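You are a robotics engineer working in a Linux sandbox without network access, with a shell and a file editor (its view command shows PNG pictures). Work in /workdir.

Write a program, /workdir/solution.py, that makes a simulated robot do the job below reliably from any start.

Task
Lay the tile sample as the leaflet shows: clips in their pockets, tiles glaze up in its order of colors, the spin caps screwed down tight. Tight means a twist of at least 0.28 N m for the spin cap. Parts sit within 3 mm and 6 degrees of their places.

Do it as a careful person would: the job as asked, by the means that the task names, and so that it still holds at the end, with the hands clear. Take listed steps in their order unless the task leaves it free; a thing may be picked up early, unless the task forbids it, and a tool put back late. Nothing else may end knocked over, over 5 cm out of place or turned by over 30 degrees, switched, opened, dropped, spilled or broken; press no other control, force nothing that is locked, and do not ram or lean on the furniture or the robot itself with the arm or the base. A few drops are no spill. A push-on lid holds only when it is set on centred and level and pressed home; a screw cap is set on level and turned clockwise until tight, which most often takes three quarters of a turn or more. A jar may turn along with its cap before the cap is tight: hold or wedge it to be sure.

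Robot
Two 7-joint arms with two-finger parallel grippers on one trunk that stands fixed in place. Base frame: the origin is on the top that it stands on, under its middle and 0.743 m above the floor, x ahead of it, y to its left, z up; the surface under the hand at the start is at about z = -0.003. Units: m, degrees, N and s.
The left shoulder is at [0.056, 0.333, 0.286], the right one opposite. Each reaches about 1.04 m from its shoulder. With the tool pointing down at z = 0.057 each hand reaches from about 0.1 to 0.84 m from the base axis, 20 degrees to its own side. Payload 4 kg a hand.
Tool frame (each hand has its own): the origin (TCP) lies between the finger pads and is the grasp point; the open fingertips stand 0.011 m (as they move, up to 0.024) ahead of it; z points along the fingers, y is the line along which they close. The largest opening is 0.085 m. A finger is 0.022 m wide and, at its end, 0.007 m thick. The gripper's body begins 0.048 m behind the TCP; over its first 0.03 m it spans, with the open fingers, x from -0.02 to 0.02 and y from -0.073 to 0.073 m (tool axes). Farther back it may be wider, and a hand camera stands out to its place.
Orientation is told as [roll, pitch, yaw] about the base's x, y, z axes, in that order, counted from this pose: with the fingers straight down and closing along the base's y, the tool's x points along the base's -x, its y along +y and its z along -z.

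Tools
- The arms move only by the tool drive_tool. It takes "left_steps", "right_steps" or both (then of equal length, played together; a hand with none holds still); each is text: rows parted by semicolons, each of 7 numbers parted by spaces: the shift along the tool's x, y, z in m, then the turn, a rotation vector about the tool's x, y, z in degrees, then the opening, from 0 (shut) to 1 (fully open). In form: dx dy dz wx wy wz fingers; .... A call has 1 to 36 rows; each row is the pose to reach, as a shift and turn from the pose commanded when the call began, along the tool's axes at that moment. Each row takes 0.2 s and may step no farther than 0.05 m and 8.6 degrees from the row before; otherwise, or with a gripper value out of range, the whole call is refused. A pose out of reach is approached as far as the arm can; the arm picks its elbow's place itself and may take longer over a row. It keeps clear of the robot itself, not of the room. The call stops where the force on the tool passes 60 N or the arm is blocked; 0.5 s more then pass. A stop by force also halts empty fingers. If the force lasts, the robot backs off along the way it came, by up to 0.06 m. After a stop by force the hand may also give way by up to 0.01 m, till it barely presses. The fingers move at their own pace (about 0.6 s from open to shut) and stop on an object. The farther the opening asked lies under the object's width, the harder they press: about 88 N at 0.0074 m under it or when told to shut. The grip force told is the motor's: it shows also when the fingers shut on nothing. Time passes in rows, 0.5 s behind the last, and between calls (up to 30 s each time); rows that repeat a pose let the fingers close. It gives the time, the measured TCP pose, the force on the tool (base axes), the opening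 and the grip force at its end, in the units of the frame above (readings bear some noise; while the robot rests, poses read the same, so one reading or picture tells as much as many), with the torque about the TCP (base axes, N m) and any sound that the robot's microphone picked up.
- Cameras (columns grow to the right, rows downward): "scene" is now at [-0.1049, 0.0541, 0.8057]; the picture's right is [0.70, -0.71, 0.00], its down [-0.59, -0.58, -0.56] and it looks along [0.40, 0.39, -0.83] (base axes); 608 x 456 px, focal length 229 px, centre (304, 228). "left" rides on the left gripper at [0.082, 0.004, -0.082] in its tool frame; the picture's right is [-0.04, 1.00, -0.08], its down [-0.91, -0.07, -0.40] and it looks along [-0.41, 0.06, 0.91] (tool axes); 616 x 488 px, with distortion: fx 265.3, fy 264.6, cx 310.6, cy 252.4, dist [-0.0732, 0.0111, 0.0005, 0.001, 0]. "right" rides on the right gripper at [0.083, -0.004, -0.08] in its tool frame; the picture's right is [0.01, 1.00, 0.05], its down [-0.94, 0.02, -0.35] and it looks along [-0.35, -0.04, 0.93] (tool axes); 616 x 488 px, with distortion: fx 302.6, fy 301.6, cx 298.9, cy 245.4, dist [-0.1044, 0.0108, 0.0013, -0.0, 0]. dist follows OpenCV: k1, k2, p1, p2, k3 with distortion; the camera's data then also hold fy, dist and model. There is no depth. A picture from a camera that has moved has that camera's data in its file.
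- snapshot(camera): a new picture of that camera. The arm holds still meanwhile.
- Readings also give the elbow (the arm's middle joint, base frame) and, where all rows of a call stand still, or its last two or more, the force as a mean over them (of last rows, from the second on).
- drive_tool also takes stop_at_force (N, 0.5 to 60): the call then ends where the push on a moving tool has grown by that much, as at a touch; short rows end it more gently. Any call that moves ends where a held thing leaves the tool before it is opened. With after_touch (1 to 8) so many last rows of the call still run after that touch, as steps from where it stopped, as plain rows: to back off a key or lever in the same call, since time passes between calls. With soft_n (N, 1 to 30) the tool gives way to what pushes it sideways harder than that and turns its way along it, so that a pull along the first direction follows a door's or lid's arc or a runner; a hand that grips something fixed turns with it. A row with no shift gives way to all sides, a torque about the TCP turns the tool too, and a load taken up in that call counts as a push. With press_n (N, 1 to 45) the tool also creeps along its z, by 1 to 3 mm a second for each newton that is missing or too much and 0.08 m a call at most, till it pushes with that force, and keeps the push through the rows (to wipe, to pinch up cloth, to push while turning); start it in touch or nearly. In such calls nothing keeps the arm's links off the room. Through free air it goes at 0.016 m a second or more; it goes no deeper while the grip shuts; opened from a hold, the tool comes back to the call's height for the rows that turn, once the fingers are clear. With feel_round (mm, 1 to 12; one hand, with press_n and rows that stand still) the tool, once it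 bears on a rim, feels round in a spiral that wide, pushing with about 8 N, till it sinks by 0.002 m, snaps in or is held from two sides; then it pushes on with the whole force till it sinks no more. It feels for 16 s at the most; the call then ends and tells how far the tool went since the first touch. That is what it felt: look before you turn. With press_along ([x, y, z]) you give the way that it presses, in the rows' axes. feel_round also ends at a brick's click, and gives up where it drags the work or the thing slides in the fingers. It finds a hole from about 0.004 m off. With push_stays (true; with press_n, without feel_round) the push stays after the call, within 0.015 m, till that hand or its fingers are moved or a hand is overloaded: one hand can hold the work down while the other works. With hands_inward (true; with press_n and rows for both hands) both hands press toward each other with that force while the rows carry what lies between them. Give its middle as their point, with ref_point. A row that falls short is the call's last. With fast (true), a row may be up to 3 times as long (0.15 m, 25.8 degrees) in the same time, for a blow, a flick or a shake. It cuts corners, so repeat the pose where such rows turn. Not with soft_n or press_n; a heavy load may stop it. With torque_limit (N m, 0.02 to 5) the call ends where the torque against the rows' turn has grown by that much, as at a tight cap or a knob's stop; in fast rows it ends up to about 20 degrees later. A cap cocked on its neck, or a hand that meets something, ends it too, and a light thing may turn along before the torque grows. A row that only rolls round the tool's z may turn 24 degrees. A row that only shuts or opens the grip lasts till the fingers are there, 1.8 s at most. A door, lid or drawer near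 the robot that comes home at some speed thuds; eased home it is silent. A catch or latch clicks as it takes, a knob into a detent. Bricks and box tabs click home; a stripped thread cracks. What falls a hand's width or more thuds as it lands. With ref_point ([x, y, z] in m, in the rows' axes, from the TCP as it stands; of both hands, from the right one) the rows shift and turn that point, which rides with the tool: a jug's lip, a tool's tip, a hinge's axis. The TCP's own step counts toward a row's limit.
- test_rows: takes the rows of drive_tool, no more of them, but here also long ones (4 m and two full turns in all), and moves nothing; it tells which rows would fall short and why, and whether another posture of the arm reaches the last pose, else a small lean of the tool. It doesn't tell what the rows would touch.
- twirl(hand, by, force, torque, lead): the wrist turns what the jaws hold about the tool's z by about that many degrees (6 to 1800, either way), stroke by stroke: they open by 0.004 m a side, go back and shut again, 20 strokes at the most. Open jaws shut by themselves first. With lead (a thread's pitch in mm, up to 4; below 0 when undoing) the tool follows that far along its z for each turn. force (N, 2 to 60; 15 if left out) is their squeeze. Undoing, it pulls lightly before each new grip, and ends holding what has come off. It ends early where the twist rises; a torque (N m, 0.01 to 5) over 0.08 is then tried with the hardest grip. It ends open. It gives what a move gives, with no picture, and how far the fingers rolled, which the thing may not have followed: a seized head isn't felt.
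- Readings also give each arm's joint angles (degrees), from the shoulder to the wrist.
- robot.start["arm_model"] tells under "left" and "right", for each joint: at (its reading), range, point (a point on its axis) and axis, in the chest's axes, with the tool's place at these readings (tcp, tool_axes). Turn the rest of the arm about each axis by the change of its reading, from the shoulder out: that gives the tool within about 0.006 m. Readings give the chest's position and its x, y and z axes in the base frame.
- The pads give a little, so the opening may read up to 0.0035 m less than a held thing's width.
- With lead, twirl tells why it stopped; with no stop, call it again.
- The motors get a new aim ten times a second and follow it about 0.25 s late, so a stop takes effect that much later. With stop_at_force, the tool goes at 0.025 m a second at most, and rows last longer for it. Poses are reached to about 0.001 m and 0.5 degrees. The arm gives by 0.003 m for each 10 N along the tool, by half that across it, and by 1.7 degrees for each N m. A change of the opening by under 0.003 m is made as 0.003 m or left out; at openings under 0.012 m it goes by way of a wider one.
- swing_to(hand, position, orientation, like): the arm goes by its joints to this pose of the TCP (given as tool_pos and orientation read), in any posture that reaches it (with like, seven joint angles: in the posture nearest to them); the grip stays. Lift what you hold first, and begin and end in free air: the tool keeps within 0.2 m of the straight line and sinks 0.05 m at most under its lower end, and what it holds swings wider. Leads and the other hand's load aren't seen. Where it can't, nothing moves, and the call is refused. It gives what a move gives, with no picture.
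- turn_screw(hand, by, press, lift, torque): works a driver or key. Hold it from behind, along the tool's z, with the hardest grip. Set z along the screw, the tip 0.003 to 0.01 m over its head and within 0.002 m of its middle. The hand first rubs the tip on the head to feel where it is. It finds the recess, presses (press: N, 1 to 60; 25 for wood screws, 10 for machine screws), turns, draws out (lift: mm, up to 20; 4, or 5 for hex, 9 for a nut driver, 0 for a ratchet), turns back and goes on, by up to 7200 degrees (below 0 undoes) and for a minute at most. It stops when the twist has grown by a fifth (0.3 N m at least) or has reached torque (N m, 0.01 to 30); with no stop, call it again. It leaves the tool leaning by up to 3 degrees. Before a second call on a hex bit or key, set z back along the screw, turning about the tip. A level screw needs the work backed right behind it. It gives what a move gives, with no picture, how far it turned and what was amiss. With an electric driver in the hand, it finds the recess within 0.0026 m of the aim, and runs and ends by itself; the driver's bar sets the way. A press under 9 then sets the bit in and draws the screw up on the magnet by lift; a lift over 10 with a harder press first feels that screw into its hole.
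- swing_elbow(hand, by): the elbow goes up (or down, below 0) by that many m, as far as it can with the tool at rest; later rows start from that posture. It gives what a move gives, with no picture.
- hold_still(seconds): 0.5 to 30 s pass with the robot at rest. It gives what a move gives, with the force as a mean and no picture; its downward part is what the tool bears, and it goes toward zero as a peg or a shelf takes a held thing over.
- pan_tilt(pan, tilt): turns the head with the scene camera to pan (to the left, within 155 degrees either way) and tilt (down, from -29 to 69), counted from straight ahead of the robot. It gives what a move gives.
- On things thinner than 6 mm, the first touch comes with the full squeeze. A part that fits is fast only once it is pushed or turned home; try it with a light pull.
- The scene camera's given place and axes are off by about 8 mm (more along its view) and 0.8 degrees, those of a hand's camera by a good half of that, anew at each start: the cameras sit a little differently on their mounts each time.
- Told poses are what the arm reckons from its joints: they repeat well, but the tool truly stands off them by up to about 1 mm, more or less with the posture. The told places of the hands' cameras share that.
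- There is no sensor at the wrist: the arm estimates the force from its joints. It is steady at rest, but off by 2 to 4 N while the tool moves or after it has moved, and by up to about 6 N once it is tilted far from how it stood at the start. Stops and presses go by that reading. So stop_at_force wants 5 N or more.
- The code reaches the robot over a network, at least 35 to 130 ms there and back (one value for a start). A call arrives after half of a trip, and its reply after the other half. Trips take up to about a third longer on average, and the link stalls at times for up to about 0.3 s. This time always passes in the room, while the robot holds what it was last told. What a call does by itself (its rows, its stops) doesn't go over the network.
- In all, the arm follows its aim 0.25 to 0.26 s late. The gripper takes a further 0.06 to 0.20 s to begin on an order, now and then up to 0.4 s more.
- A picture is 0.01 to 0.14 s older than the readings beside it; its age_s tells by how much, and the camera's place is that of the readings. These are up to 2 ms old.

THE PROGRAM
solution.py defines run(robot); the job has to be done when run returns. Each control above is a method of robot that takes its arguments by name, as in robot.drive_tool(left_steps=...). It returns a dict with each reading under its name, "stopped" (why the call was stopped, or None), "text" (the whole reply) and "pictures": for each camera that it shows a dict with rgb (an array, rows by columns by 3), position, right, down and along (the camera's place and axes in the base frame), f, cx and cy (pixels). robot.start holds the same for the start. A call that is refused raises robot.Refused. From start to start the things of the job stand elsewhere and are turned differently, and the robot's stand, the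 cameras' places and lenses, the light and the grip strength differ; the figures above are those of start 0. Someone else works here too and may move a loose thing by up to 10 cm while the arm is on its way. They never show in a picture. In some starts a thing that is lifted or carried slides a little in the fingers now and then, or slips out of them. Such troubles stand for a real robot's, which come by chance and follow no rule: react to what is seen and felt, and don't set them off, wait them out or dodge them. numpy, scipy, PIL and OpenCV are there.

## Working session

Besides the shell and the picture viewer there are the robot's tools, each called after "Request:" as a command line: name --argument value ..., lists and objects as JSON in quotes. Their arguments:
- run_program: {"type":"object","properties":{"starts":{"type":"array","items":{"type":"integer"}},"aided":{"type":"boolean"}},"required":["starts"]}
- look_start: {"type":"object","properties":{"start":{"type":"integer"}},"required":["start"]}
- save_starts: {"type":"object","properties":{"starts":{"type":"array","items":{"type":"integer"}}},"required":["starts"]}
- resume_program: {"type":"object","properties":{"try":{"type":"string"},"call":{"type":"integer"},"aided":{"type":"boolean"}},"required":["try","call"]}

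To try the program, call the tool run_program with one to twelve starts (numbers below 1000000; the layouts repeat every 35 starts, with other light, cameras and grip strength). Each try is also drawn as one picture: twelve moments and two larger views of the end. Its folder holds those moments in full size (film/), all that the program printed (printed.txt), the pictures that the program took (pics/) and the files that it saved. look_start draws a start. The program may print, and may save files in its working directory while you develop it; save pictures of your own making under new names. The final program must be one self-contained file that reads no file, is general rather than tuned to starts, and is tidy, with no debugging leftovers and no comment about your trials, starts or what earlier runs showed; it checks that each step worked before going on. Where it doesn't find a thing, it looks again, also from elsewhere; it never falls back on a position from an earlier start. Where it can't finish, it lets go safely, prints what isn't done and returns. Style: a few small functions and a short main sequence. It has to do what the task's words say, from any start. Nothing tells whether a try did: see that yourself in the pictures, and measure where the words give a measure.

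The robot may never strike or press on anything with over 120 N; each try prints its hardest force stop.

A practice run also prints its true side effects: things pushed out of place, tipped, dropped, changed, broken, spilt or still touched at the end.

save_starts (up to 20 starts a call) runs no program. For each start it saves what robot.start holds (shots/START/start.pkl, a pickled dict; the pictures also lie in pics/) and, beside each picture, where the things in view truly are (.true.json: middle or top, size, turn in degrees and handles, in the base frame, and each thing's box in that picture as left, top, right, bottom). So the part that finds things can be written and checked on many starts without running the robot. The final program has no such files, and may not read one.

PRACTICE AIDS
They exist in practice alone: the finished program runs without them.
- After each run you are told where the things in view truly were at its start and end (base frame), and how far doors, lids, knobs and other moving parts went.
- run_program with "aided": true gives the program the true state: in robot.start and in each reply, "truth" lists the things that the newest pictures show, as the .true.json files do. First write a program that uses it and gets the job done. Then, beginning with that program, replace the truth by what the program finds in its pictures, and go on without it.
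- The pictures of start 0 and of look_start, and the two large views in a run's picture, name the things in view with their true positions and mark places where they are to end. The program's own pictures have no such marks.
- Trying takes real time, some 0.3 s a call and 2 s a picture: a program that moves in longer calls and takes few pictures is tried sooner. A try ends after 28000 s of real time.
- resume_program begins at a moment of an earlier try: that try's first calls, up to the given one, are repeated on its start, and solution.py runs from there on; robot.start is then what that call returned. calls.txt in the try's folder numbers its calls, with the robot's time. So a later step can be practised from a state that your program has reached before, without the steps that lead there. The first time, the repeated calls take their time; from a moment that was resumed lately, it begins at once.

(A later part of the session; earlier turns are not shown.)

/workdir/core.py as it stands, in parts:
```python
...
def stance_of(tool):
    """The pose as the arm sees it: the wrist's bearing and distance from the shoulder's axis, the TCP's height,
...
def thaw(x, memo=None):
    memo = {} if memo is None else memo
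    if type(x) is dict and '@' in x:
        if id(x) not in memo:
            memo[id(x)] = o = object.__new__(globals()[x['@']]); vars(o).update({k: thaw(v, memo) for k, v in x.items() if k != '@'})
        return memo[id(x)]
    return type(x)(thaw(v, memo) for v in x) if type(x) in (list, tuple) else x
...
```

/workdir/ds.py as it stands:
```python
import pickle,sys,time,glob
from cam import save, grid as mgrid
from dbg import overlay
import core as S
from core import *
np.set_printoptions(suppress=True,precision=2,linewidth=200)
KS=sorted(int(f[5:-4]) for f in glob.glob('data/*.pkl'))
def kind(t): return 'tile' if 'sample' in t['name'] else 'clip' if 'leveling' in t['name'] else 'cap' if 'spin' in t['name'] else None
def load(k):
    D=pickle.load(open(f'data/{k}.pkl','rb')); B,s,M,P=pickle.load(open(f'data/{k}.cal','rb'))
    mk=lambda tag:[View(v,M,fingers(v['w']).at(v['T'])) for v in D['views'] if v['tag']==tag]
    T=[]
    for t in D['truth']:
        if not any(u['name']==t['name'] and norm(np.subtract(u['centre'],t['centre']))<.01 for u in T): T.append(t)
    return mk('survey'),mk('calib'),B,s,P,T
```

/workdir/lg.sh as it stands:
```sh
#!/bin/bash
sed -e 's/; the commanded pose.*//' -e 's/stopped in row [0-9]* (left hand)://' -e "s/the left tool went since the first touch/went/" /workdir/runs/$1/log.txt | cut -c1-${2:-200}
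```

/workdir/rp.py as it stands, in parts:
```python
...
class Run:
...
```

```bash
cd /workdir && ./lg.sh 030_start37 170 | grep -n -v -E '^  (seen|gripped|square|board)' | grep -v -E 'held .*[0-9] $' | awk -F: '$1>70' | head -120
```

```text
71:PLAN fetch white tile final 0.1 0.3 w 0.0467 pitch 5 [-79.4 509.6 22.9 79.4 -4.9 0.9] [-47.2 479.3 44.6 -48.0 3.7 3.3] 688.4 real 878
78:  touch [-0.5 -0.5 3.9 -0.4 0.0 -0.1] [-1.9, 1.0, 1.5]
79:  AFTER white tile 1.0 [-0.2 0.1 1.4 -1.1 0.5 -0.4]
80:  probe 0.1 [-80.0 -0.0 0.0]
81:PLAN fetch orange tile final 4.4 5.4 w 0.0467 pitch -15 [7.1 256.3 24.1 -122.0 -12.7 7.9] [-39.7 371.2 45.9 -55.5 -12.4 -8.5] 740.0 real 934
82:  unreachable (row 16: joint 6, 7 at its end (1 is at the shoulder); short by 0.002 m and 22.0 degrees; another posture of t 10
89:  touch [1.0 -0.2 4.7 -0.1 -0.1 0.0] [-0.2, 1.0, 1.5]
90:  AFTER orange tile 0.93 [-0.6 0.5 0.5 -1.6 0.9 -0.6]
91:  probe 0.1 [-80.0 -0.0 0.0]
92:PLAN fetch blue tile final 0.1 0.2 w 0.0467 pitch 0 [-20.8 363.8 22.0 -82.3 -0.0 -0.0] [-54.1 388.8 43.7 -41.2 -0.0 -0.0] 803.9 real 989
99:  touch [-0.7 -0.3 3.9 -0.3 0.1 -0.0] [-0.5, 1.0, 0.7]
100:  AFTER blue tile 0.98 [-1.1 -0.2 1.5 -2.2 0.4 0.6]
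101:  probe -0.0 [-60.0 -0.0 0.0]
102:PLAN fetch cap final 0.0 0.1 w 0.0254 pitch 0 [-59.3 543.6 28.8 1.4 0.0 0.0] [-39.1 458.9 51.8 -56.2 -0.0 -0.0] 864.2 real 1047
108:  touch {} [-0.5 -0.4 15.7 -0.1 -0.0 0.1] [-0.4, 0.0, 1.8]
109:PLAN reach cap final 0 0.1 w 0.0254 pitch 0 [-39.1 458.9 51.8 -56.2 -0.0 -0.0] 905.8 real 1083
110:  AFTER cap 0.95 [0.0 -0.1 15.4 -0.1 0.1 0.0]
111:  AFTER cap 0.97 [0.0 0.0 9.2 0.1 0.2 -0.0]
112:  AFTER cap 0.98 [-0.1 0.1 2.8 0.2 0.3 -0.0]
113:  AFTER cap 0.97 [-0.0 -0.2 2.0 0.1 0.1 -0.0]
114:  AFTER cap 0.95 [0.0 -0.1 1.3 0.0 0.2 -0.0]
115:  turn 20 0.9 0.15 [-1.7, 1.2, 3.3] [0.1 0.2 1.5 -0.0 -0.1 -19.9]
116:  turn 8 0.7 0.32 [-0.6, 0.4, 1.4] [-0.5 0.2 0.6 -0.1 0.0 -7.5]
117:  turn 8 0.6 0.24 [0.4, -0.6, 2.9] [0.3 0.1 0.6 -0.1 -0.1 -7.7]
118:  AFTER cap 0.94 [0.0 -0.1 1.0 -0.0 0.2 0.0]
119:  turn 8 1.0 0.24 [-1.9, 0.7, 2.2] [-0.6 0.4 1.1 -0.1 0.1 -7.5]
120:  turn 8 0.9 0.22 [-1.5, 1.2, 2.8] [-0.7 0.0 1.4 0.0 -0.0 -7.6]
121:  turn 8 0.9 0.22 [-0.5, -0.3, 3.2] [-0.1 0.4 1.4 -0.1 0.0 -7.6]
122:  turn 8 0.8 0.25 [-0.3, 0.5, 0.3] [-0.4 0.3 0.6 0.0 -0.0 -7.6]
123:  turn 8 0.7 0.25 [-0.8, 2.2, 2.5] [-0.2 0.4 0.7 0.0 -0.0 -7.6]
124:  AFTER cap 0.96 [0.1 -0.0 1.2 -0.0 0.2 0.0]
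125:  turn 8 1.2 0.2 [-2.9, 1.5, 3.9] [-0.8 0.2 1.1 0.0 0.2 -7.7]
126:  turn 8 1.1 0.26 [-2.2, 1.3, 3.2] [0.2 0.2 1.1 0.0 0.2 -7.5]
127:  turn 8 1.0 0.22 [-1.8, 0.7, 3.6] [-0.1 0.1 1.1 0.1 0.2 -7.6]
128:  turn 8 0.9 0.18 [-0.6, 1.2, 2.7] [-0.2 0.0 1.3 0.0 0.2 -7.5]
129:  turn 8 0.8 0.22 [-2.1, -0.2, 1.6] [-0.7 0.3 0.7 0.1 0.3 -7.7]
130:  AFTER cap 0.97 [0.0 -0.1 1.0 -0.0 0.3 -0.0]
131:  turn 8 1.0 0.29 [-1.3, 0.8, 2.8] [-0.1 0.1 0.9 -0.1 0.1 -7.5]
132:  turn 8 1.0 0.21 [-2.4, 0.8, 2.6] [-0.8 0.2 1.2 0.1 0.1 -7.9]
133:  turn 8 0.9 0.23 [-2.1, 0.8, 0.8] [-0.3 0.3 0.5 0.1 0.1 -7.8]
134:  turn 8 0.8 0.23 [-1.5, 0.6, 0.5] [-0.3 0.1 0.5 -0.1 0.2 -7.7]
135:  turn 8 0.7 0.18 [-1.6, 0.8, 3.3] [-0.7 0.3 0.7 0.1 0.1 -7.6]
136:  AFTER cap 0.97 [0.0 -0.0 1.0 -0.0 0.2 -0.0]
137:  turn 8 1.0 0.29 [-1.4, 1.1, 2.7] [0.4 0.2 1.1 -0.1 0.0 -7.8]
138:  turn 8 1.0 0.23 [-1.2, 1.0, 3.1] [-0.1 0.4 0.4 -0.1 -0.1 -7.7]
139:  turn 8 0.9 0.25 [0.3, 0.7, 1.1] [-0.4 0.2 0.4 0.0 -0.1 -7.6]
140:  turn 8 0.8 0.23 [-0.1, 0.4, 0.2] [-0.6 0.1 0.3 0.0 -0.1 -7.5]
141:  turn 8 0.7 0.27 [-1.6, 1.2, 3.1] [-0.5 0.2 0.2 0.1 -0.2 -7.5]
142:  AFTER cap 0.96 [0.0 -0.1 1.0 -0.0 0.3 -0.0]
143:  turn 8 1.0 0.23 [-0.2, 0.1, 0.1] [0.2 0.1 0.4 -0.1 -0.1 -7.8]
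144:  turn 8 0.9 0.19 [-1.4, 1.2, 3.7] [-0.2 0.1 0.3 -0.1 -0.1 -7.7]
145:  turn 8 0.9 0.25 [-1.5, 0.0, 0.3] [0.4 0.2 0.4 0.0 -0.1 -7.5]
146:  turn 8 0.8 0.22 [-0.9, 1.1, 0.1] [0.3 0.1 0.1 0.0 -0.2 -7.5]
147:  turn 8 0.7 0.17 [-0.2, 1.8, 3.7] [-0.0 0.0 0.1 0.0 -0.2 -7.5]
148:  AFTER cap 0.95 [0.0 -0.1 1.1 -0.0 0.3 -0.0]
149:  turn 8 1.1 0.26 [-0.7, 1.0, 0.7] [-0.2 0.3 0.4 -0.1 0.1 -7.5]
150:  turn 8 1.0 0.2 [-0.5, 1.3, 3.1] [0.0 -0.0 0.4 -0.1 0.1 -7.5]
151:  turn 8 0.9 0.24 [2.1, 0.4, 1.7] [-0.0 -0.1 0.8 -0.1 0.0 -7.8]
152:  turn 8 0.8 0.19 [0.0, 0.6, 2.5] [-0.2 0.1 0.1 -0.1 0.0 -7.6]
153:  turn 8 0.7 0.2 [-0.2, 0.6, 1.5] [0.2 0.2 -0.2 0.0 -0.0 -7.6]
154:  AFTER cap 0.94 [0.0 -0.1 1.1 -0.0 0.3 -0.0]
155:  turn 8 1.1 0.21 [-2.4, 0.7, 3.1] [-0.2 0.1 0.4 -0.2 0.1 -7.6]
156:  turn 8 1.0 0.2 [-0.5, -0.4, 3.2] [-0.3 0.2 0.3 -0.1 0.1 -7.8]
157:  turn 8 0.9 0.17 [-1.9, -0.3, 3.7] [-0.0 0.1 0.3 -0.1 0.1 -7.6]
158:  turn 8 0.9 0.23 [-0.1, 1.7, 0.4] [0.0 -0.0 -0.0 -0.1 0.1 -7.7]
159:  turn 8 0.8 0.22 [-1.3, 0.9, 2.7] [-0.2 -0.0 -0.0 -0.1 0.1 -7.7]
160:  AFTER cap 0.97 [0.0 -0.1 1.1 -0.0 0.2 -0.0]
161:  turn 8 1.1 0.22 [0.0, 0.5, 4.0] [-0.1 0.1 0.7 -0.1 0.1 -7.8]
162:  turn 8 1.0 0.25 [-0.3, 0.8, 3.0] [-0.2 0.2 0.5 -0.1 0.1 -7.7]
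163:  turn 8 0.9 0.2 [-2.0, 0.6, 4.7] [-0.5 0.1 1.0 -0.1 0.1 -7.6]
164:  turn 8 0.9 0.25 [-0.1, 1.1, 0.5] [-0.5 0.1 -0.3 0.0 0.1 -7.7]
165:  turn 8 0.8 0.24 [0.0, 1.1, 0.8] [-0.3 0.1 -0.3 0.0 0.1 -7.4]
166:  AFTER cap 0.95 [-0.0 -0.1 1.1 0.0 0.2 0.0]
167:  turn 8 1.1 0.17 [-2.0, 0.3, 3.5] [-0.4 -0.0 0.5 -0.1 0.0 -7.6]
168:  turn 8 1.0 0.2 [-1.9, 1.7, 3.5] [-0.1 0.0 0.8 -0.1 0.0 -7.6]
169:  turn 8 0.9 0.24 [0.0, 1.3, 0.9] [-0.4 0.2 -0.2 0.0 0.1 -7.6]
170:  turn 8 0.8 0.21 [-1.2, 0.6, 0.8] [-0.6 0.2 -0.2 0.0 0.1 -7.6]
171:  turn 8 0.7 0.26 [-1.3, -0.1, 2.8] [0.2 0.2 -0.1 -0.1 0.1 -7.7]
172:  AFTER cap 0.95 [0.0 -0.1 1.2 0.0 0.2 0.0]
173:  turn 8 1.2 0.22 [0.1, 0.7, 0.1] [-0.2 0.3 0.3 -0.1 0.1 -7.6]
174:  turn 8 1.2 0.23 [-1.4, 0.2, 0.2] [-0.2 0.3 0.2 0.0 -0.0 -7.8]
175:  turn 8 1.1 0.2 [-1.4, 1.3, 2.8] [-0.1 0.2 0.2 0.0 -0.0 -7.5]
176:  turn 8 1.0 0.23 [-0.5, 0.8, 3.4] [-0.4 0.3 0.4 0.1 -0.0 -7.7]
177:  turn 8 0.9 0.21 [-1.0, 0.5, 3.7] [0.0 0.3 -0.0 0.1 0.1 -7.6]
178:  AFTER cap 0.96 [-0.0 -0.1 1.1 -0.0 0.3 -0.0]
179:  turn 8 1.1 0.23 [-0.7, 1.1, 3.8] [-0.5 0.4 0.2 -0.1 0.0 -7.6]
180:  turn 8 1.0 0.23 [-1.1, 2.5, 2.3] [-0.4 0.2 0.4 0.0 -0.0 -7.7]
181:  turn 8 1.0 0.22 [-1.2, 1.9, 2.8] [-0.5 0.2 0.2 0.0 -0.1 -7.8]
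182:  turn 8 0.9 0.28 [0.0, 0.6, 1.1] [-0.2 0.1 -0.3 0.1 -0.1 -7.8]
183:  turn 8 0.8 0.2 [-1.4, 0.4, 3.6] [-0.1 0.1 -0.3 0.1 -0.1 -7.7]
184:TROUBLE a cap does not get tight 1376.6
185:let go 0.038 0.1 [-1.3, 1.0, 0.3] [415.8 41.2 111.2] 1376.6
186:parts ca 0.97 ca 0.96
187:PLAN reach cap final 0 0.1 w 0.0254 pitch 0 [-39.1 458.9 51.8 -56.2 -0.0 -0.0] 1439.2 real 1610
188:  AFTER cap 0.96 [0.0 0.0 1.2 -0.1 0.2 -0.0]
189:  turn 20 1.2 0.49 [-1.0, 0.7, 3.2] [0.2 0.1 0.7 0.2 0.3 -19.2]
190:  AFTER cap 0.96 [0.0 -0.1 1.0 -0.1 0.1 -0.0]
191:PLAN fetch cap final 0.2 0.3 w 0.0254 pitch 5 [-74.7 394.1 29.7 57.8 -4.2 2.7] [-53.1 482.2 52.7 -57.2 4.2 2.7] 1458.6 real 1630
197:  touch {} [-0.0 -0.2 16.1 -0.1 0.2 -0.0] [-0.3, 0.8, 0.9]
198:PLAN reach cap final 0 0.1 w 0.0254 pitch 0 [-50.2 467.6 51.8 -60.1 -0.0 -0.0] 1501.4 real 1669
199:  AFTER cap 0.66 [-0.0 -0.1 15.6 0.1 0.1 -0.0]
200:  AFTER cap 0.66 [0.1 -0.2 9.5 0.4 0.1 0.0]
201:  AFTER cap 0.7 [0.3 -0.4 3.3 0.3 0.1 -0.0]
202:  AFTER cap 0.58 [0.1 -0.1 1.5 0.1 0.1 -0.0]
203:  turn 20 1.1 0.46 [-0.4, 0.9, 1.0] [0.2 0.2 0.7 0.0 0.0 -19.0]
204:  AFTER cap 0.55 [0.0 -0.2 1.3 0.2 0.1 0.0]
205:PLAN fetch cap final 0.2 0.5 w 0.0254 pitch -10 [-68.6 596.3 30.3 0.3 0.0 -10.0] [-39.5 357.5 53.4 -70.7 -9.4 -3.3] 1669.0 real 1818
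210:   !  the held thing left the tool
211:TROUBLE  the held thing left the tool
212:let go 0.0152 0.1 [-1.4, 1.2, 0.6] [313.7 -168.8 102.8] 1688.5
213:parts
214:TROUBLE there is no way to fetch the part 1755.1
215:let go 0.0848 0.0 [-0.5, 0.8, 0.3] [462.1 -0.8 339.1] 1755.1
216:parts ca 0.71 [ 301.7 -177.7   15.1   87.1   67.8   54.5]
217:PLAN fetch cap STAGE 8.8 12.5 w 0.0254 pitch -65 [-40.5 638.5 27.9 24.7 -42.9 21.5] [-66.5 400.0 41.5 -13.5 -6.5 -27.2] 1827.6 real 1943
222:PLAN fetch cap final 0.0 0.1 w 0.0254 pitch 0 [-70.1 544.4 28.8 5.1 -0.0 -0.0] [-47.5 379.7 51.8 -62.7 -0.0 -0.0] 1866.0 real 1977
228:  touch {} [-0.0 0.7 15.8 0.0 -0.2 -0.0] [-1.6, 1.2, 2.0]
229:PLAN reach cap final 0 0.1 w 0.0254 pitch 0 [-47.5 379.7 51.8 -62.7 -0.0 -0.0] 1906.5 real 2013
230:  AFTER cap 0.79 [0.1 -0.0 15.7 0.2 0.0 0.0]
231:  AFTER cap 0.76 [0.0 -0.2 9.7 0.4 0.1 0.0]
```

```bash
cd /workdir && cat > t30.py <<'E'
from rp import *
import sys
for d in sys.argv[1:]:
    r=Run(d); print(d)
    for f in r.cps:
        h,b=thaw(pickle.load(open(f,'rb')))
        print(int(h.reply['clock']), np.round(stance_of(h.aim)*(1,1e3,1e3,1,1,1)).astype(int), np.round(h.reply['left_joint angles']).astype(int), np.round(np.array(h.reply['left_elbow'])*1e3).astype(int))
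E
python t30.py 030_start0 030_start3/ 2>&1 | head -70; ./lg.sh 030_start3 170 | grep -n -v -E '^  (seen|gripped|square|board)' | grep -v -E 'AFTER cap|held .*[0-9] $' | awk -F: '$1>192' | head -50
```

```text
030_start0
213 [ 28 264  92  80   0   5] [ -4  20  31 138 -19  31 -58] [207 346 680]
290 [ 25 293 124  70   5  -2] [  2  18  34 131 -10  33 -56] [190 332 686]
293 [ 31 307 109  80   0   0] [ -5  21  33 130 -20  34 -57] [213 351 677]
337 [ 13 349 111  -9   3  23] [-24  27 -13 123  10  54  -2] [232 411 661]
342 [ 18 265 109 -80   0   8] [-46  19 -33 135  16  37  61] [150 430 685]
421 [ 21 331 342  80   0   0] [-18   2   4  98   0  79 -80] [ 73 340 706]
524 [ 28 347 110 -23  12  27] [-27  29   2 124  13  56  14] [238 425 655]
529 [ 46 265 109 -80   0  10] [-56  17 -12 135   5  38  75] [124 434 688]
572 [ 22 318  93  73   0   0] [ -2  23  26 128 -19  32 -52] [229 340 671]
591 [ 22 318 102 -20   0   0] [-21  21   2 128  -2  31  22] [202 389 678]
641 [ 36 289  95  59  -9   5] [-20  21  21 134 -27  36 -31] [199 388 679]
658 [ 26 265 103  20   0   0] [-14  17  14 137  -9  27  -9] [177 366 688]
697 [ 52 275  98  43 -14  14] [-37  22  20 136 -29  43 -14] [182 428 677]
729 [ 31 264 102  80   0  10] [ -8  19  30 137 -14  37 -62] [196 355 683]
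769 [ 64 253  95  31 -13  21] [-49  22  20 141 -26  44  -3] [163 457 674]
789 [ 40 265 103   0   0  10] [-34  17   8 137  -3  36   4] [161 405 687]
840 [ 31 307 144 -56   0   0] [-48  16 -20 125   8  40  48] [130 416 692]
1036 [ 31 307 117  64   0   0] [-41  18 -12 128   6  34 -70] [155 421 685]
1085 [  0 288 144 -40  10  11] [-39  20 -48 128  29  54  11] [166 426 682]
1285 [ 34 272 119  46 -11  10] [-38  16  -6 134 -14  41 -36] [148 407 690]
1349 [ 24 305 142 -34  11  16] [-77  54 -90 126  49  87 -31] [125 662 536]
1547 [ 67 276 119  43 -14  15] [-64  18   4 134 -21  45 -26] [111 446 687]
1717 [ 20 360 342  80   0   0] [  1   7  24  94  -3  80 -76] [113 335 703]
1844 [ 39 263 125   1   0  10] [-32  13  10 135  -3  42   3] [141 386 695]
1894 [-26 367  78   0  -1  31] [ 16  36 -14 121   7  54  -9] [298 268 627]
1969 [ 23 302 342  80   0   0] [-23  -2   1 102   0  79 -80] [ 47 330 706]
2022 [ 53 269 104   2  -1  24] [-49  22   6 138  -3  46   2] [158 450 677]
2103 [ 21 331 342  80   0   0] [-15   4   6  97   0  80 -80] [ 85 343 706]
2172 [-23 378  78  -2   1  26] [ 10  36 -17 119  12  54 -10] [300 293 629]
Traceback (most recent call last):
  File "/workdir/t30.py", line 4, in <module>
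    r=Run(d); print(d)
  File "/workdir/rp.py", line 7, in __init__
    s.calls=[l.split() for l in open(s.d+'/calls.txt') if l[0].isdigit()]
                                ~~~~^^^^^^^^^^^^^^^^^^
NotADirectoryError: [Errno 20] Not a directory: '/workdir/runs/030_start3/cp_1331.20.pkl/calls.txt'
193:  probe 1.4 [80.0 -0.0 -0.0]
194:  AFTER orange tile 0.92 [1.1 -1.0 3.8 1.7 -0.9 -1.2]
195:  probe 2.1 [-60.0 -0.0 3.6]
196:  AFTER blue tile 0.79 [-0.7 1.0 3.5 2.6 -1.2 -0.2]
197:  probe 2.6 [80.0 -0.0 10.0]
198:RECHECK FAILED
199:PLAN reach cap final 0 0.1 w 0.0285 pitch 0 [17.7 335.8 55.5 -57.6 0.0 0.0] 1870.3 real 2075
200:PLAN reach cap final 0 0.2 w 0.0285 pitch 5 [-0.8 292.9 56.4 -39.1 3.2 3.9] 1883.7 real 2126
201:  unreachable (row 26: joint 6, 7 at its end (1 is at the shoulder); short by 0.001 m and 33.0 degrees; another posture of t 48
202:PLAN reach cap final 0 0.9 w 0.0285 pitch 15 [8.1 274.6 57.6 -48.0 11.2 10.0] 1900.3 real 2141
203:   ! None clock: 1915.6
204:left_tool_pos: [0.2663, 0.4254, 0.0548]
205:left_orientation: [-0.3, -14.9, -52.5]
206:left_force: [-2.9, -2.3, 0.8]
207:left_ft_torque: [-0.04, 0.0
208:TROUBLE the arm fell short 1915.6
209:let go 0.0284 71.0 [-2.9, -2.3, 0.8] [266.3 425.4 54.8] 1915.6
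210:NO ROUTE [9.6 402.8 341.2 -80.0 -0.0 0.0] (row 14: joint 6 at its end (1 is at the shoulder); short by 0.004 m and 2.0 degrees; another posture of the a
211:parts
212:  AFTER white tile 1.0 [0.5 -0.7 1.1 0.3 -0.5 0.4]
213:  probe -0.2 [80.0 -0.0 -0.0]
214:  AFTER orange tile 0.92 [0.8 -1.6 2.4 2.4 -1.1 -1.1]
215:  probe 0.6 [-40.0 -0.0 3.6]
216:  AFTER blue tile 0.93 [-2.0 4.2 3.8 1.8 0.0 6.0]
217:  probe 1.2 [60.0 -0.0 10.0]
218:  RUBBED [0.3 -0.9] [-2.8, -4.1, 10.3]
219:  AFTER blue tile 0.88 [-1.3 4.3 4.0 0.8 -0.9 4.9]
220:  probe 0.5 [60.0 -0.0 10.0]
221:  RUBBED [0.1 -1.0] [-2.2, 0.0, 6.6]
222:  AFTER blue tile 0.89 [-1.3 4.0 4.4 0.1 -1.4 4.6]
223:  probe 0.2 [-40.0 -0.0 10.0]
224:  RUBBED [-0.0 -1.0] [-4.0, 0.4, 10.4]
225:  AFTER blue tile 0.93 [-1.3 4.0 3.6 1.7 -0.1 5.1]
226:  probe 0.5 [60.0 -0.0 10.0]
227:  RUBBED [0.2 -1.0] [-2.1, -1.6, 8.0]
228:  AFTER blue tile 0.88 [-1.3 4.3 3.9 0.4 -1.1 4.5]
229:  probe 0.3 [-20.0 -0.0 10.0]
230:  RUBBED [0.1 -1.0] [-4.7, -0.6, 12.0]
231:  AFTER blue tile 0.95 [-1.2 4.6 3.7 1.6 -0.1 4.7]
232:  probe 0.3 [60.0 -0.0 10.0]
233:  RUBBED [0.2 -1.0] [-3.4, 0.0, 10.7]
234:PLAN fetch blue tile STAGE 0.5 3.0 w 0.0 pitch 15 [15.8 277.6 51.3 4.2 -0.7 16.6] [-11.2 338.6 49.6 31.1 -8.1 14.4] 2193.9 real 2454
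237:PLAN fetch blue tile final 1.1 10.6 w 0.0523 pitch 25 [-39.4 357.2 42.0 -41.1 15.3 20.1] [46.7 250.3 48.0 48.4 -18.7 16.6] 2232.9 real 2493
239:TROUBLE the blue tile is not where it was 2239.1
240:let go 0.0584 0.1 [0.0, 0.2, 1.5] [311.9 203.5 102.9] 2239.1
241:STRUCK OFF cap
242:parts bl 0.83 [295.2 248.9   8.7   6.1  -9.4 130.7] ca 0.87 [264.6 389.9  25.9  -0.1   1.3  -0.2]
243:PLAN fetch blue tile STAGE 0.3 13.7 w 0.0523 pitch 0 [-28.6 276.8 34.4 -20.3 7.1 5.4] [-28.7 302.8 21.8 28.7 -0.0 -0.0] 2322.7 real 2565
248:PLAN fetch blue tile final 3.2 11.0 w 0.0523 pitch 30 [-17.4 487.2 24.6 17.4 -9.0 28.6] [-36.8 251.5 48.0 -48.1 22.3 20.0] 2365.7 real 2594
253:   !  the force on the tool passed its limit at 60 N (the readings are from after the stop)
```

```bash
cd /workdir && for s in 39 41 42 45 48 21 24; do echo "== $s"; ./lg.sh 030_start$s 190 | grep -E 'TROUBLE|NO ROUTE|RUBBED|STAGE|STRUCK|unreach|SLID|^  turn|stopped|^parts.*\[' ; done
```

```text
== 39
  turn 20 0.7 0.17 [0.0, -1.9, 2.5] [0.0 -0.3 0.9 -0.5 -0.2 -19.5]
   stopped
  turn 20 -0.1 0.81 [0.7, -2.0, 2.0] [0.1 -0.3 0.3 -0.1 0.1 -20.8]
  turn 20 0.2 0.48 [-0.6, 1.3, 2.4] [0.5 -0.1 1.4 0.1 0.4 -19.1]
  turn 20 0.4 0.31 [-1.4, 0.8, 2.7] [-0.1 -0.3 1.1 -0.1 -0.1 -18.9]
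  turn 8 0.6 0.65 [-1.8, -2.4, -0.8] [0.4 -0.2 1.2 -0.3 0.0 -6.7]
== 41
NO ROUTE [-46.1 478.1 100.7 -48.4 -3.6 -3.2] (row 8: joint 4, 7 at its end (1 is at the shoulder); short by 0.005 m and 7.0 degrees; another posture of the
NO ROUTE [-46.1 478.1 100.7 -48.4 -3.6 -3.2] (row 14: joint 4, 7 at its end (1 is at the shoulder); short by 0.004 m and 3.0 degrees; another posture of th
NO ROUTE [-46.1 478.1 100.7 -48.4 -3.6 -3.2] (row 8: joint 4, 7 at its end (1 is at the shoulder); short by 0.005 m and 7.0 degrees; another posture of the
NO ROUTE [-52.7 422.1 163.3 152.9 0.0 -0.0] (row 4: joint 4 at its end (1 is at the shoulder); short by 0.004 m and 0.0 degrees; another posture of the ar
NO ROUTE [-46.1 478.1 100.7 -48.4 -3.6 -3.2] (row 8: joint 4, 7 at its end (1 is at the shoulder); short by 0.005 m and 7.0 degrees; another posture of the
NO ROUTE [-52.7 422.1 163.3 -0.0 -0.0 0.0] (row 8: joint 4, 7 at its end (1 is at the shoulder); short by 0.005 m and 7.0 degrees; another posture of the
NO ROUTE [-46.1 478.1 100.7 -48.4 -3.6 -3.2] (row 8: joint 4, 7 at its end (1 is at the shoulder); short by 0.005 m and 7.0 degrees; another posture of the
NO ROUTE [-52.7 422.1 163.3 -48.4 -0.0 0.0] (row 8: joint 4, 7 at its end (1 is at the shoulder); short by 0.005 m and 7.0 degrees; another posture of the
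NO ROUTE [-46.1 478.1 100.7 -48.4 -3.6 -3.2] (row 8: joint 4, 7 at its end (1 is at the shoulder); short by 0.005 m and 7.0 degrees; another posture of the
TROUBLE there is no clear way for the hand 388.5
PLAN put down green tile STAGE 0 1.1 w 0.0468 pitch -5 [-64.6 569.2 26.8 84.6 4.8 -0.5] 392.2 real 605
  unreachable (row 23: the arm would meet the other arm; short by 0.01 m and 226.0 degrees; another posture of the arm reach 1
NO ROUTE [-64.6 569.2 86.8 84.6 4.8 -0.5] h
NO ROUTE [-64.6 569.2 86.8 84.6 4.8 -0.5] h
NO ROUTE [-64.6 569.2 86.8 84.6 4.8 -0.5] h
  unreachable (row 17: joint 6, 7 at its end (1 is at the shoulder); short by 0.004 m and 51.0 degrees; another posture of t 10
  turn 120 9.6 0.18 [-0.2, 1.3, 3.0] [0.1 0.2 8.3 0.0 -0.6 -120.6]
  turn 20 0.3 0.18 [-0.3, 0.6, 1.6] [0.2 -0.2 0.7 -0.2 -0.1 -19.6]
  turn 8 0.1 0.48 [0.5, -0.4, 2.8] [0.1 -0.1 0.4 -0.2 -0.1 -7.4]
  turn 20 1.3 0.16 [0.2, 0.6, 3.5] [0.8 -0.4 1.2 -0.1 -0.3 -20.0]
  turn 20 0.9 0.34 [1.9, -1.8, 2.1] [0.5 -0.4 1.2 -0.1 -0.2 -19.3]
  turn 8 0.7 0.5 [-0.1, 1.0, 3.3] [-0.1 0.1 1.2 0.1 -0.2 -6.7]
  turn 20 2.0 0.18 [3.2, -2.3, 1.2] [0.3 0.2 2.3 -0.1 0.2 -20.0]
   stopped
  turn 20 0.5 0.6 [0.4, 0.9, 2.9] [0.3 -0.1 1.2 -0.1 0.3 -17.2]
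== 42
TROUBLE  the held thing left the tool
PLAN fetch white tile STAGE 3.9 9.1 w 0.0461 pitch 35 [-9.3 251.8 23.5 42.6 -23.7 25.8] [-55.5 555.3 23.1 75.5 -33.9 8.7] 544.8 real 696
  held 0.99 [-2.8 0.1 1.9 0.0 -0.1 -0.2] 3.5 0.046 SLID
TROUBLE  the held thing left the tool
NO ROUTE [-76.8 503.8 337.9 80.0 -0.0 -18.2] (row 11: joint 6 at its end (1 is at the shoulder); short by 0.01 m and 1.0 degrees; no clear posture reaches 
  unreachable (row 18: the arm would meet the robot's body; short by 0.007 m and 81.0 degrees; another posture of the arm re 2
  unreachable (row 18: joint 6, 7 at its end (1 is at the shoulder); short by 0.002 m and 49.0 degrees; another posture of t 13
  turn 20 1.0 0.15 [0.8, 0.9, 3.7] [0.4 0.2 0.8 -0.1 -0.2 -20.1]
  turn 8 0.7 0.13 [0.7, 1.3, 1.9] [0.2 0.2 0.6 -0.2 -0.3 -7.6]
  turn 8 1.2 0.27 [-1.1, 3.2, 2.0] [-0.4 0.3 1.1 0.2 -0.2 -7.4]
  turn 8 1.1 0.52 [0.5, 0.4, 5.0] [0.4 0.4 0.9 0.2 -0.2 -7.2]
  turn 20 1.2 0.4 [1.6, -0.2, -1.5] [-0.4 0.3 1.0 0.2 0.3 -19.4]
  turn 8 1.5 0.29 [-0.7, 0.6, 1.8] [0.7 0.2 1.6 -0.0 0.2 -7.3]
  turn 8 1.4 0.52 [0.4, 0.9, -0.1] [-0.5 0.4 1.5 -0.0 0.3 -7.0]
  turn 20 1.3 0.32 [0.9, 1.4, -0.4] [0.3 0.5 1.0 0.1 -0.2 -19.2]
  turn 8 1.4 0.46 [1.0, 0.3, 0.5] [0.2 0.4 1.4 0.1 -0.0 -6.6]
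== 45
TROUBLE  the held thing left the tool
  unreachable (row 18: the arm would meet the robot's body; short by 0.005 m and 75.0 degrees; another posture of the arm re 3
  held 0.95 [2.5 0.1 -0.6 0.0 1.3 0.1] 3.7 0.0472 SLID
  RUBBED [-0.8 0.6] [-1.1, 1.6, 9.1]
  held 0.93 [-2.7 -0.1 3.3 0.1 -0.5 -0.1] 4.6 0.0472 SLID
  RUBBED [0.9 0.3] [-0.8, -1.3, 8.1]
  turn 120 10.8 0.16 [-0.3, -2.6, 3.1] [0.0 -0.6 9.3 -0.3 -0.3 -119.7]
  turn 20 2.4 0.16 [-0.5, -0.7, 2.5] [0.6 0.4 2.1 0.2 -0.0 -19.8]
  turn 20 0.8 0.2 [0.3, -1.5, 4.6] [0.9 -0.3 0.9 0.3 0.2 -19.9]
  turn 20 0.5 0.45 [0.9, -2.0, 1.8] [0.6 -0.1 0.9 -0.1 0.3 -18.9]
  turn 20 0.9 0.18 [-0.3, -3.3, 3.3] [0.8 -0.5 1.2 0.3 0.1 -19.4]
  turn 8 0.7 0.31 [-0.9, -2.4, 2.4] [0.4 -0.3 1.6 -0.0 0.2 -7.1]
  turn 8 0.6 0.41 [-0.3, -2.5, 4.9] [0.7 -0.3 1.2 -0.0 0.2 -6.9]
  turn 120 7.3 0.14 [-3.4, -1.2, 2.9] [0.4 -0.6 5.7 -0.1 -0.2 -120.0]
  turn 20 2.2 0.18 [-0.6, 0.1, 5.8] [1.0 -0.8 2.2 0.0 -0.5 -19.6]
  turn 20 1.2 0.35 [-1.6, -0.8, 5.1] [1.0 -0.8 1.1 -0.1 -0.3 -18.7]
  turn 8 1.0 0.52 [-1.3, -0.9, 4.4] [0.8 -0.4 1.6 -0.0 -0.3 -6.8]
== 48
  turn 20 1.1 0.43 [-3.6, 0.1, 2.6] [-0.3 0.0 0.7 -0.2 -0.3 -18.9]
  turn 20 1.4 0.31 [-2.7, -0.8, 4.8] [0.1 -0.1 1.4 0.4 -0.1 -19.4]
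  turn 8 1.2 0.78 [-1.1, -0.2, 5.0] [-0.1 -0.1 1.1 0.2 -0.0 -7.0]
  turn 20 2.7 0.13 [-0.7, -0.7, 2.0] [0.7 -0.5 2.9 -0.1 0.1 -20.1]
  turn 20 1.5 0.15 [-0.5, 0.6, 3.3] [0.6 -0.0 1.4 -0.2 0.1 -19.8]
  turn 20 1.0 0.34 [-3.1, -0.8, 3.3] [0.6 -0.1 0.9 -0.1 0.0 -19.1]
  turn 8 0.7 0.29 [-1.2, -1.9, 0.2] [0.6 -0.1 0.7 -0.3 0.0 -7.0]
  turn 8 0.7 0.66 [-0.9, -1.4, -0.5] [0.8 -0.3 0.3 -0.2 0.2 -6.4]
== 21
PLAN fetch clip STAGE 0.6 5.2 w 0.0026 pitch -20 [1.4 312.1 41.5 -2.2 -0.8 -20.0] [-42.3 296.1 41.5 62.3 17.7 -9.3] 369.8 real 563
  turn 20 0.0 0.48 [3.7, -1.7, 3.6] [-0.2 0.1 -0.2 0.0 -0.0 -19.2]
  turn 20 0.4 0.58 [0.9, 1.0, 1.6] [-0.1 -0.2 -0.2 -0.2 0.1 -19.3]
   stopped
  turn 20 0.3 0.76 [0.1, -1.9, 3.8] [0.7 -0.1 1.2 -0.0 0.5 -16.4]
== 24
PLAN fetch clip STAGE 18.1 21.9 w 0.0024 pitch -65 [-64.3 539.1 32.0 -157.9 -24.4 60.2] [-80.9 364.9 39.7 -39.1 -17.7 -21.7] 333.2 real 473
TROUBLE the clip has slipped 358.5
PLAN put down clip STAGE 0 1.7 w 0.0029 pitch -65 [-80.9 364.8 40.0 -39.1 -17.7 -21.7] 363.8 real 497
  turn 20 0.5 0.14 [-0.1, 1.0, 2.4] [0.8 0.0 0.7 0.2 -0.2 -19.7]
  turn 8 0.8 0.34 [-2.3, 0.0, 2.5] [0.6 0.0 0.8 0.1 -0.2 -7.2]
  turn 8 0.7 0.45 [1.3, 0.3, 6.6] [1.0 -0.2 1.2 0.0 -0.2 -6.9]
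  turn 120 9.4 0.24 [-2.0, 3.5, 4.5] [0.3 0.1 7.7 0.0 -0.2 -119.9]
  turn 120 3.3 0.16 [-1.9, 3.1, 3.1] [-0.1 -0.5 2.1 0.2 -0.3 -120.0]
  turn 20 1.4 0.2 [-1.7, 0.3, 3.6] [0.5 -0.5 1.9 -0.3 -0.3 -19.3]
  turn 8 1.2 0.67 [-0.6, -0.3, 4.5] [0.7 -0.2 2.0 -0.3 -0.4 -6.8]
  unreachable (row 17: the arm would meet the other arm; short by 0.016 m and 7.0 degrees; another posture of the arm reache 12
  turn 20 0.9 0.16 [-0.9, 1.1, 5.9] [0.2 0.0 1.1 -0.0 -0.4 -19.9]
  turn 20 0.8 0.19 [-4.2, -0.5, 6.5] [0.6 0.1 1.5 0.1 -0.4 -19.2]
  turn 8 0.6 0.61 [-1.7, 2.2, 7.0] [0.5 -0.1 1.2 0.0 -0.4 -7.2]
```

```bash
cd /workdir && for d in runs/027_* runs/030_*; do f=$d/log.txt; [ -f $f ] || f=$d/printed.txt; echo -n "$(basename $d): "; grep 'AFTER clip' $f | sed 's/  AFTER clip//' | tr '\n' ' '; echo; done; ./lg.sh 030_start0 | sed -n '18,27p;31,40p'; ./lg.sh 030_start3 | sed -n '19,41p;72,83p' | cut -c1-120
```

```text
027_start37:  0.82 [-0.3 -0.4 -0.9 0.4 0.2 0.4]  0.78 [0.5 -0.3 -0.4 0.4 0.3 -0.5]  0.81 [0.4 -0.6 -0.6 0.5 0.5 0.0] 
027_start38:  0.83 [-0.5 0.6 -0.7 -0.2 -0.1 0.7]  0.81 [-0.1 -0.5 -0.4 -0.2 -0.5 0.0]  0.83 [0.2 0.2 -0.5 -0.1 0.1 1.4] 
027_start39:  0.74 [-0.5 -0.4 -0.5 0.3 0.3 -0.1]  0.78 [-0.5 -0.1 -0.6 0.5 0.4 0.3]  0.76 [0.4 -0.3 -0.4 -0.1 0.1 0.2] 
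027_start41:  0.72 [-0.3 -0.3 -0.6 0.3 0.8 -0.3]  0.74 [-0.5 -0.4 -0.4 0.4 0.8 -0.3]  0.73 [-0.6 -0.5 -0.1 0.5 1.1 -0.2] 
027_start42:  0.83 [-0.4 -0.7 -0.7 0.3 0.2 0.1]  0.82 [-0.0 -0.7 -0.9 0.3 0.2 0.2]  0.84 [0.7 -0.3 -0.6 0.4 0.2 0.5] 
027_start45:  0.78 [0.5 0.4 -0.6 0.4 0.2 0.0]  0.77 [0.2 -0.2 -0.6 0.5 0.6 0.2]  0.76 [0.6 0.6 -0.2 0.4 0.5 -0.0] 
027_start47:  0.81 [-0.4 -0.4 -0.9 0.3 0.2 0.2]  0.73 [0.6 0.6 -0.4 0.2 0.6 -0.2]  0.77 [-0.3 -0.5 -0.5 0.4 0.6 -0.1] 
027_start48:  0.83 [0.0 -0.6 -1.2 0.5 0.3 0.1]  0.82 [-0.2 -0.3 -0.8 0.5 0.3 0.0]  0.81 [0.2 -0.3 -0.7 0.6 0.3 0.2] 
030_start0:  0.82 [-0.1 -0.1 -0.9 0.4 -0.3 -0.3]  0.82 [0.2 2.6 1.0 4.5 -0.1 -0.7]  0.8 [0.5 0.5 0.4 -0.4 0.2 -0.2] 
030_start21:  0.82 [0.5 -0.7 -0.3 0.3 -0.0 0.2]  0.78 [0.5 0.2 -0.1 -0.2 0.2 -0.8]  0.83 [-0.6 -0.2 -0.3 0.2 -0.3 -0.3] 
030_start24:  0.74 [-0.1 -0.5 -0.6 0.4 0.7 0.3]  0.74 [-0.1 -0.6 -0.5 0.4 1.1 -0.1]  0.76 [-0.2 -0.1 -0.5 0.5 0.7 0.1] 
030_start3:  0.83 [0.3 -0.1 -0.9 0.3 -0.0 -0.1]  0.8 [0.5 0.2 -0.7 -0.2 -0.1 0.3]  0.84 [0.6 0.6 -0.0 -0.2 0.2 0.2] 
030_start37:  0.74 [0.2 -0.7 -0.9 0.4 1.1 -0.5]  0.75 [-0.3 0.3 -0.8 0.4 0.9 0.4]  0.74 [-0.0 -0.5 -0.6 0.4 0.9 -0.1] 
030_start39:  0.73 [-0.2 -0.6 -0.3 0.3 0.4 0.1]  0.77 [-0.2 -0.7 -0.3 0.4 0.1 0.3]  0.7 [-0.5 -0.4 -0.4 -0.4 -1.0 0.7] 
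030_start41:  0.75 [-0.1 -0.3 -0.6 0.4 0.3 0.1]  0.75 [-0.5 -0.6 -0.2 0.4 0.6 -0.0]  0.74 [-0.5 -0.6 -0.3 0.4 0.4 -0.1] 
030_start42:  0.83 [-0.1 -0.4 -1.0 0.6 0.3 -0.2]  0.75 [0.8 -0.5 -0.6 0.3 0.6 -0.0]  0.81 [0.3 -0.6 -0.7 0.5 0.2 0.3] 
030_start45:  0.72 [0.6 0.0 -0.6 0.5 0.7 -0.3]  0.76 [0.7 -0.1 -0.4 0.4 0.6 -0.0]  0.73 [0.2 0.2 -0.5 0.5 0.4 0.0] 
030_start48:  0.76 [0.4 -0.4 -0.9 0.5 0.5 0.4]  0.77 [-0.4 -0.6 -0.8 0.5 0.6 -0.0]  0.78 [-0.0 -0.1 -0.7 0.6 0.7 -0.2] 
PLAN fetch clip final 4.4 5.4 w 0.0135 pitch 20 [-16.3 257.1 41.7 28.7 -9.6 17.5] [13.6 331.4 63.1 -8.8 3.1 19.8] 295.1 real 410
  unreachable (row 19: the arm would meet the robot's body; short by 0.006 m and 144.0 degrees; another posture of the arm r 3
  seen clip 0.8 [0.3 0.3 0.0 -0.0 -0.0 -0.1]
  seen clip 0.77 [-0.2 -0.3 0.0 -0.0 0.0 0.1]
  gripped 0.0139 0.0135 [0.5 -0.4 0.1 -0.3 -0.1 0.0] [-0.1, 1.6, -0.2]
  held 0.84 [0.0 -0.1 -1.7 0.1 2.9 -0.0] 3.6 0.0139 SLID
  held 0.92 [-1.3 0.0 1.5 -0.0 0.0 0.0] 2.0 0.0139 
  press {} [4.2 4.3 4.5 0.0 -0.0 0.1] [-0.2, 1.0, 8.3]
  press {} [0.6 -0.2 2.8 0.4 -0.0 -0.2] [0.7, 2.6, 8.9]
  AFTER clip 0.82 [0.2 2.6 1.0 4.5 -0.1 -0.7]
PLAN fetch clip final 5.2 9.1 w 0.0135 pitch 30 [138.2 258.0 41.6 2.6 -1.4 30.0] [28.0 348.6 63.1 -23.1 11.8 27.6] 448.6 real 598
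  seen clip 0.8 [-0.2 -0.0 0.0 0.0 -0.0 0.9]
  seen clip 0.77 [0.1 0.3 0.0 0.0 -0.0 0.2]
  gripped 0.0139 0.0135 [0.0 0.1 -0.8 -0.3 0.4 0.2] [0.5, 2.0, 0.7]
  held 0.79 [2.7 0.1 -1.8 -0.0 -1.9 -0.0] 3.4 0.0139 
  held 0.88 [0.0 -0.1 -0.2 0.1 -0.5 -0.0] 0.5 0.0139 
  press {} [4.2 3.7 2.3 0.2 -0.1 0.2] [0.5, 2.2, 7.7]
  press {} [-0.6 -0.5 2.4 0.1 0.0 0.2] [0.0, 1.8, 7.2]
  press {'feel_round': 2} [0.5 1.0 -0.4 0.1 0.1 -0.0] [1.9, -1.4, 8.4]
  AFTER clip 0.8 [0.5 0.5 0.4 -0.4 0.2 -0.2]
PLAN fetch clip final 1.8 4.0 w 0.0026 pitch 30 [9.4 270.9 41.0 16.1 -8.3 28.8] [34.2 310.6 62.0 61.0 -26.2 14.6] 303.6 
  unreachable (row 19: joint 4, 7 at its end (1 is at the shoulder); short by 0.005 m and 100.0 degrees; another posture
  seen clip 0.72 [-0.1 -0.1 0.0 0.0 -0.0 -0.6]
  seen clip 0.67 [-0.1 -0.2 0.0 0.0 -0.0 0.0]
  gripped 0.0032 0.0026 [0.7 0.1 -0.4 -0.3 -0.0 0.0] [0.5, 1.4, 0.0]
  held 0.88 [3.9 0.0 -1.9 0.0 -3.5 0.0] 4.6 0.0032 SLID
  held 0.98 [0.3 -0.2 -0.0 0.1 -0.0 -0.0] 0.3 0.0032 
  press {} [4.3 3.3 3.0 0.1 0.3 -0.2] [-0.3, 0.6, 9.4]
  press {} [-0.0 -0.5 3.3 0.1 0.0 -0.0] [0.8, 1.5, 8.3]
   !  it sank and bears again, or is held from two sides
  press {'feel_round': 2} [4.3 0.2 2.2 -0.5 0.5 -1.5] [0.2, -0.2, 9.2]
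  press {'feel_round': 4} [1.7 0.4 0.0 1.2 2.2 -0.4] [-0.2, -6.9, 8.0]
  AFTER clip 0.8 [0.5 0.2 -0.7 -0.2 -0.1 0.3]
PLAN fetch clip final 5.4 9.9 w 0.0131 pitch 35 [-66.4 266.6 40.6 -7.6 4.7 34.7] [15.5 406.9 61.6 -10.4 6.3 34.4] 405.4 
  seen clip 0.85 [0.1 0.3 0.0 0.0 0.0 0.0]
  seen clip 0.7 [0.2 -0.5 0.0 0.0 0.0 -0.1]
  gripped 0.0136 0.0131 [0.2 0.5 -0.2 0.0 -0.1 0.0] [1.0, -0.1, 1.5]
  held 0.8 [2.8 -0.0 -2.0 0.1 -2.7 -0.0] 3.6 0.0136 SLID
  held 0.76 [0.5 -0.0 -0.5 0.0 0.1 0.0] 0.7 0.0136 
  press {} [4.1 3.6 3.3 0.1 0.0 -0.1] [1.0, 2.1, 8.1]
  press {} [-0.3 -0.0 3.2 0.1 0.0 -0.0] [1.3, 2.0, 8.2]
  press {'feel_round': 2} [0.8 -1.0 -0.8 0.6 0.2 0.4] [2.4, -4.3, 9.8]
  AFTER clip 0.84 [0.6 0.6 -0.0 -0.2 0.2 0.2]
PLAN fetch blue tile final 5.7 10.3 w 0.0523 pitch 40 [160.9 256.1 24.2 28.5 -19.1 35.2] [-42.3 276.5 47.6 -42.6 27.1 29
  seen blue tile 1.0 [0.2 -0.1 0.0 -0.0 -0.0 -0.1]
  seen blue tile 0.98 [-0.1 -0.2 0.0 -0.0 -0.0 -0.0]
  gripped 0.0524 0.0523 [-0.1 -0.1 -0.1 -0.2 0.0 0.2] [-0.9, 0.5, 1.8]
  held 0.83 [-1.5 0.2 1.7 -0.0 -0.3 0.2] 2.5 0.0524 
NO ROUTE [-42.2 276.5 99.6 -42.6 27.1 29.4] (row 22: joint 6, 7 at its end (1 is at the shoulder); short by 0.004 m and 
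route 88 0.03 0.07 0.011 0.5
  held 0.76 [8.3 -0.2 -7.3 0.3 2.3 -0.2] 13.1 0.0524 SLID
  square [0.0 0.3 13.2 -0.2 0.0 -0.0]
  touch [0.7 0.2 3.7 -0.0 -0.3 0.0] [0.5, 1.2, 0.4]
  AFTER blue tile 0.67 [-0.9 1.0 1.3 0.5 -1.5 0.1]
  probe 0.5 [-80.0 -0.0 10.0]
```

```bash
cd /workdir && ./lg.sh 030_start41 190 | grep -n -E 'PLAN.*green|held|let go|^parts' | sed -n '7,24p'; grep -c . runs/030_start41/calls.txt; awk '$2>370 && $2<400' runs/030_start41/calls.txt | awk '{print $4}' | uniq -c | tr '\n' ';'; cat t21.py | head -30
```

```text
30:  held 0.96 [0.8 -0.0 -0.7 0.0 0.4 -0.0] 1.3 0.0027 
31:  held 0.93 [0.9 0.0 -1.0 -0.0 0.7 -0.0] 1.8 0.0027 
35:PLAN fetch green tile final 8.0 8.2 w 0.047 pitch -5 [-80.7 270.5 26.8 152.1 2.3 4.4] [-46.1 477.5 48.5 -48.5 -3.7 -3.3] 351.0 real 563
39:  held 0.93 [-1.0 -0.4 0.6 0.2 -0.1 -0.1] 1.4 0.0468 
50:let go 0.0468 49.8 [-0.2, 1.5, -2.3] [109.7 83.0 96.2] 388.5
51:PLAN put down green tile STAGE 0 1.1 w 0.0468 pitch -5 [-64.6 569.2 26.8 84.6 4.8 -0.5] 392.2 real 605
57:parts or 1.00 gr 1.00 wh 1.00 bl 1.00 ca 0.95 ca 0.94 ca 0.90
58:PLAN fetch green tile final 0.1 0.2 w 0.047 pitch 0 [-64.9 569.6 25.7 85.0 -0.0 -0.0] [-45.9 476.1 47.6 -48.7 -0.0 0.0] 495.5 real 705
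62:  held 0.96 [0.1 -0.1 -0.3 0.1 0.0 -0.2] 0.5 0.0468 
63:  held 0.93 [1.1 -0.3 0.3 0.1 -1.3 -0.3] 2.2 0.0468 
72:  held 0.96 [0.4 0.0 -0.9 -0.1 -0.1 -0.2] 1.1 0.0468 
73:  held 1.0 [0.4 0.0 -0.9 0.0 -0.2 -0.2] 1.2 0.0468 
82:  held 1.0 [1.1 -0.1 -0.4 0.1 -0.3 -0.1] 1.3 0.0468 
83:  held 0.96 [2.1 -0.0 -1.1 0.2 -0.2 -0.1] 2.5 0.0468 
93:  held 1.0 [0.0 -0.0 -0.8 -0.1 -0.3 -0.1] 1.2 0.0468 
94:  held 0.94 [-0.4 -0.1 -0.3 0.0 0.1 -0.1] 0.7 0.0468 
103:  held 1.0 [0.3 0.1 -0.2 0.0 0.7 0.0] 0.8 0.0261 
104:  held 0.7 [-0.4 -0.2 0.6 0.1 1.1 -0.0] 1.0 0.0261 
1214
      1 hold_still;      1 snapshot;      8 drive_tool;      1 hold_still;      1 snapshot;      4 test_rows;      1 swing_elbow;      4 test_rows;      1 swing_elbow;      2 test_rows;      1 swing_elbow;      2 test_rows;      1 swing_elbow;      2 test_rows;      1 hold_still;      1 snapshot;      1 drive_tool;      1 swing_elbow;      2 test_rows;      1 swing_elbow;      1 test_rows;from rp import *
for d in sys.argv[1:]:
  for d in sorted(glob.glob('runs/'+d+'*')):
    if not glob.glob(d+'/cp_*'): continue
    h,b=Run(d[5:]).cp(0); b.tried=[]; out=[]; t0=time.time()
    for seat in b.seats:
        for k in range(4):
            P=plans(b,seat)
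            if not P:
                p=[p for p in b.parts if p.name==seat.name and p not in b.laid][0]; out.append('%s NONE%s'%(seat.name[:2],d6(p.place))); break
            c,g,goal,fin=P[0]; p=g.part; T=g.tool(np.eye(4))
            out.append('%s%s %.1f/%.1f(%.0f)'%('' if fin else 'STAGE ',seat.name[:2],g.cost,c,-np.degrees(np.arcsin(T[2,0]))))
            if fin: break
            p.place=goal
        p.place=seat.place; seat.part=p
    print(d[14:],*out,'%.0fs'%(time.time()-t0),b.clutter.n)
```

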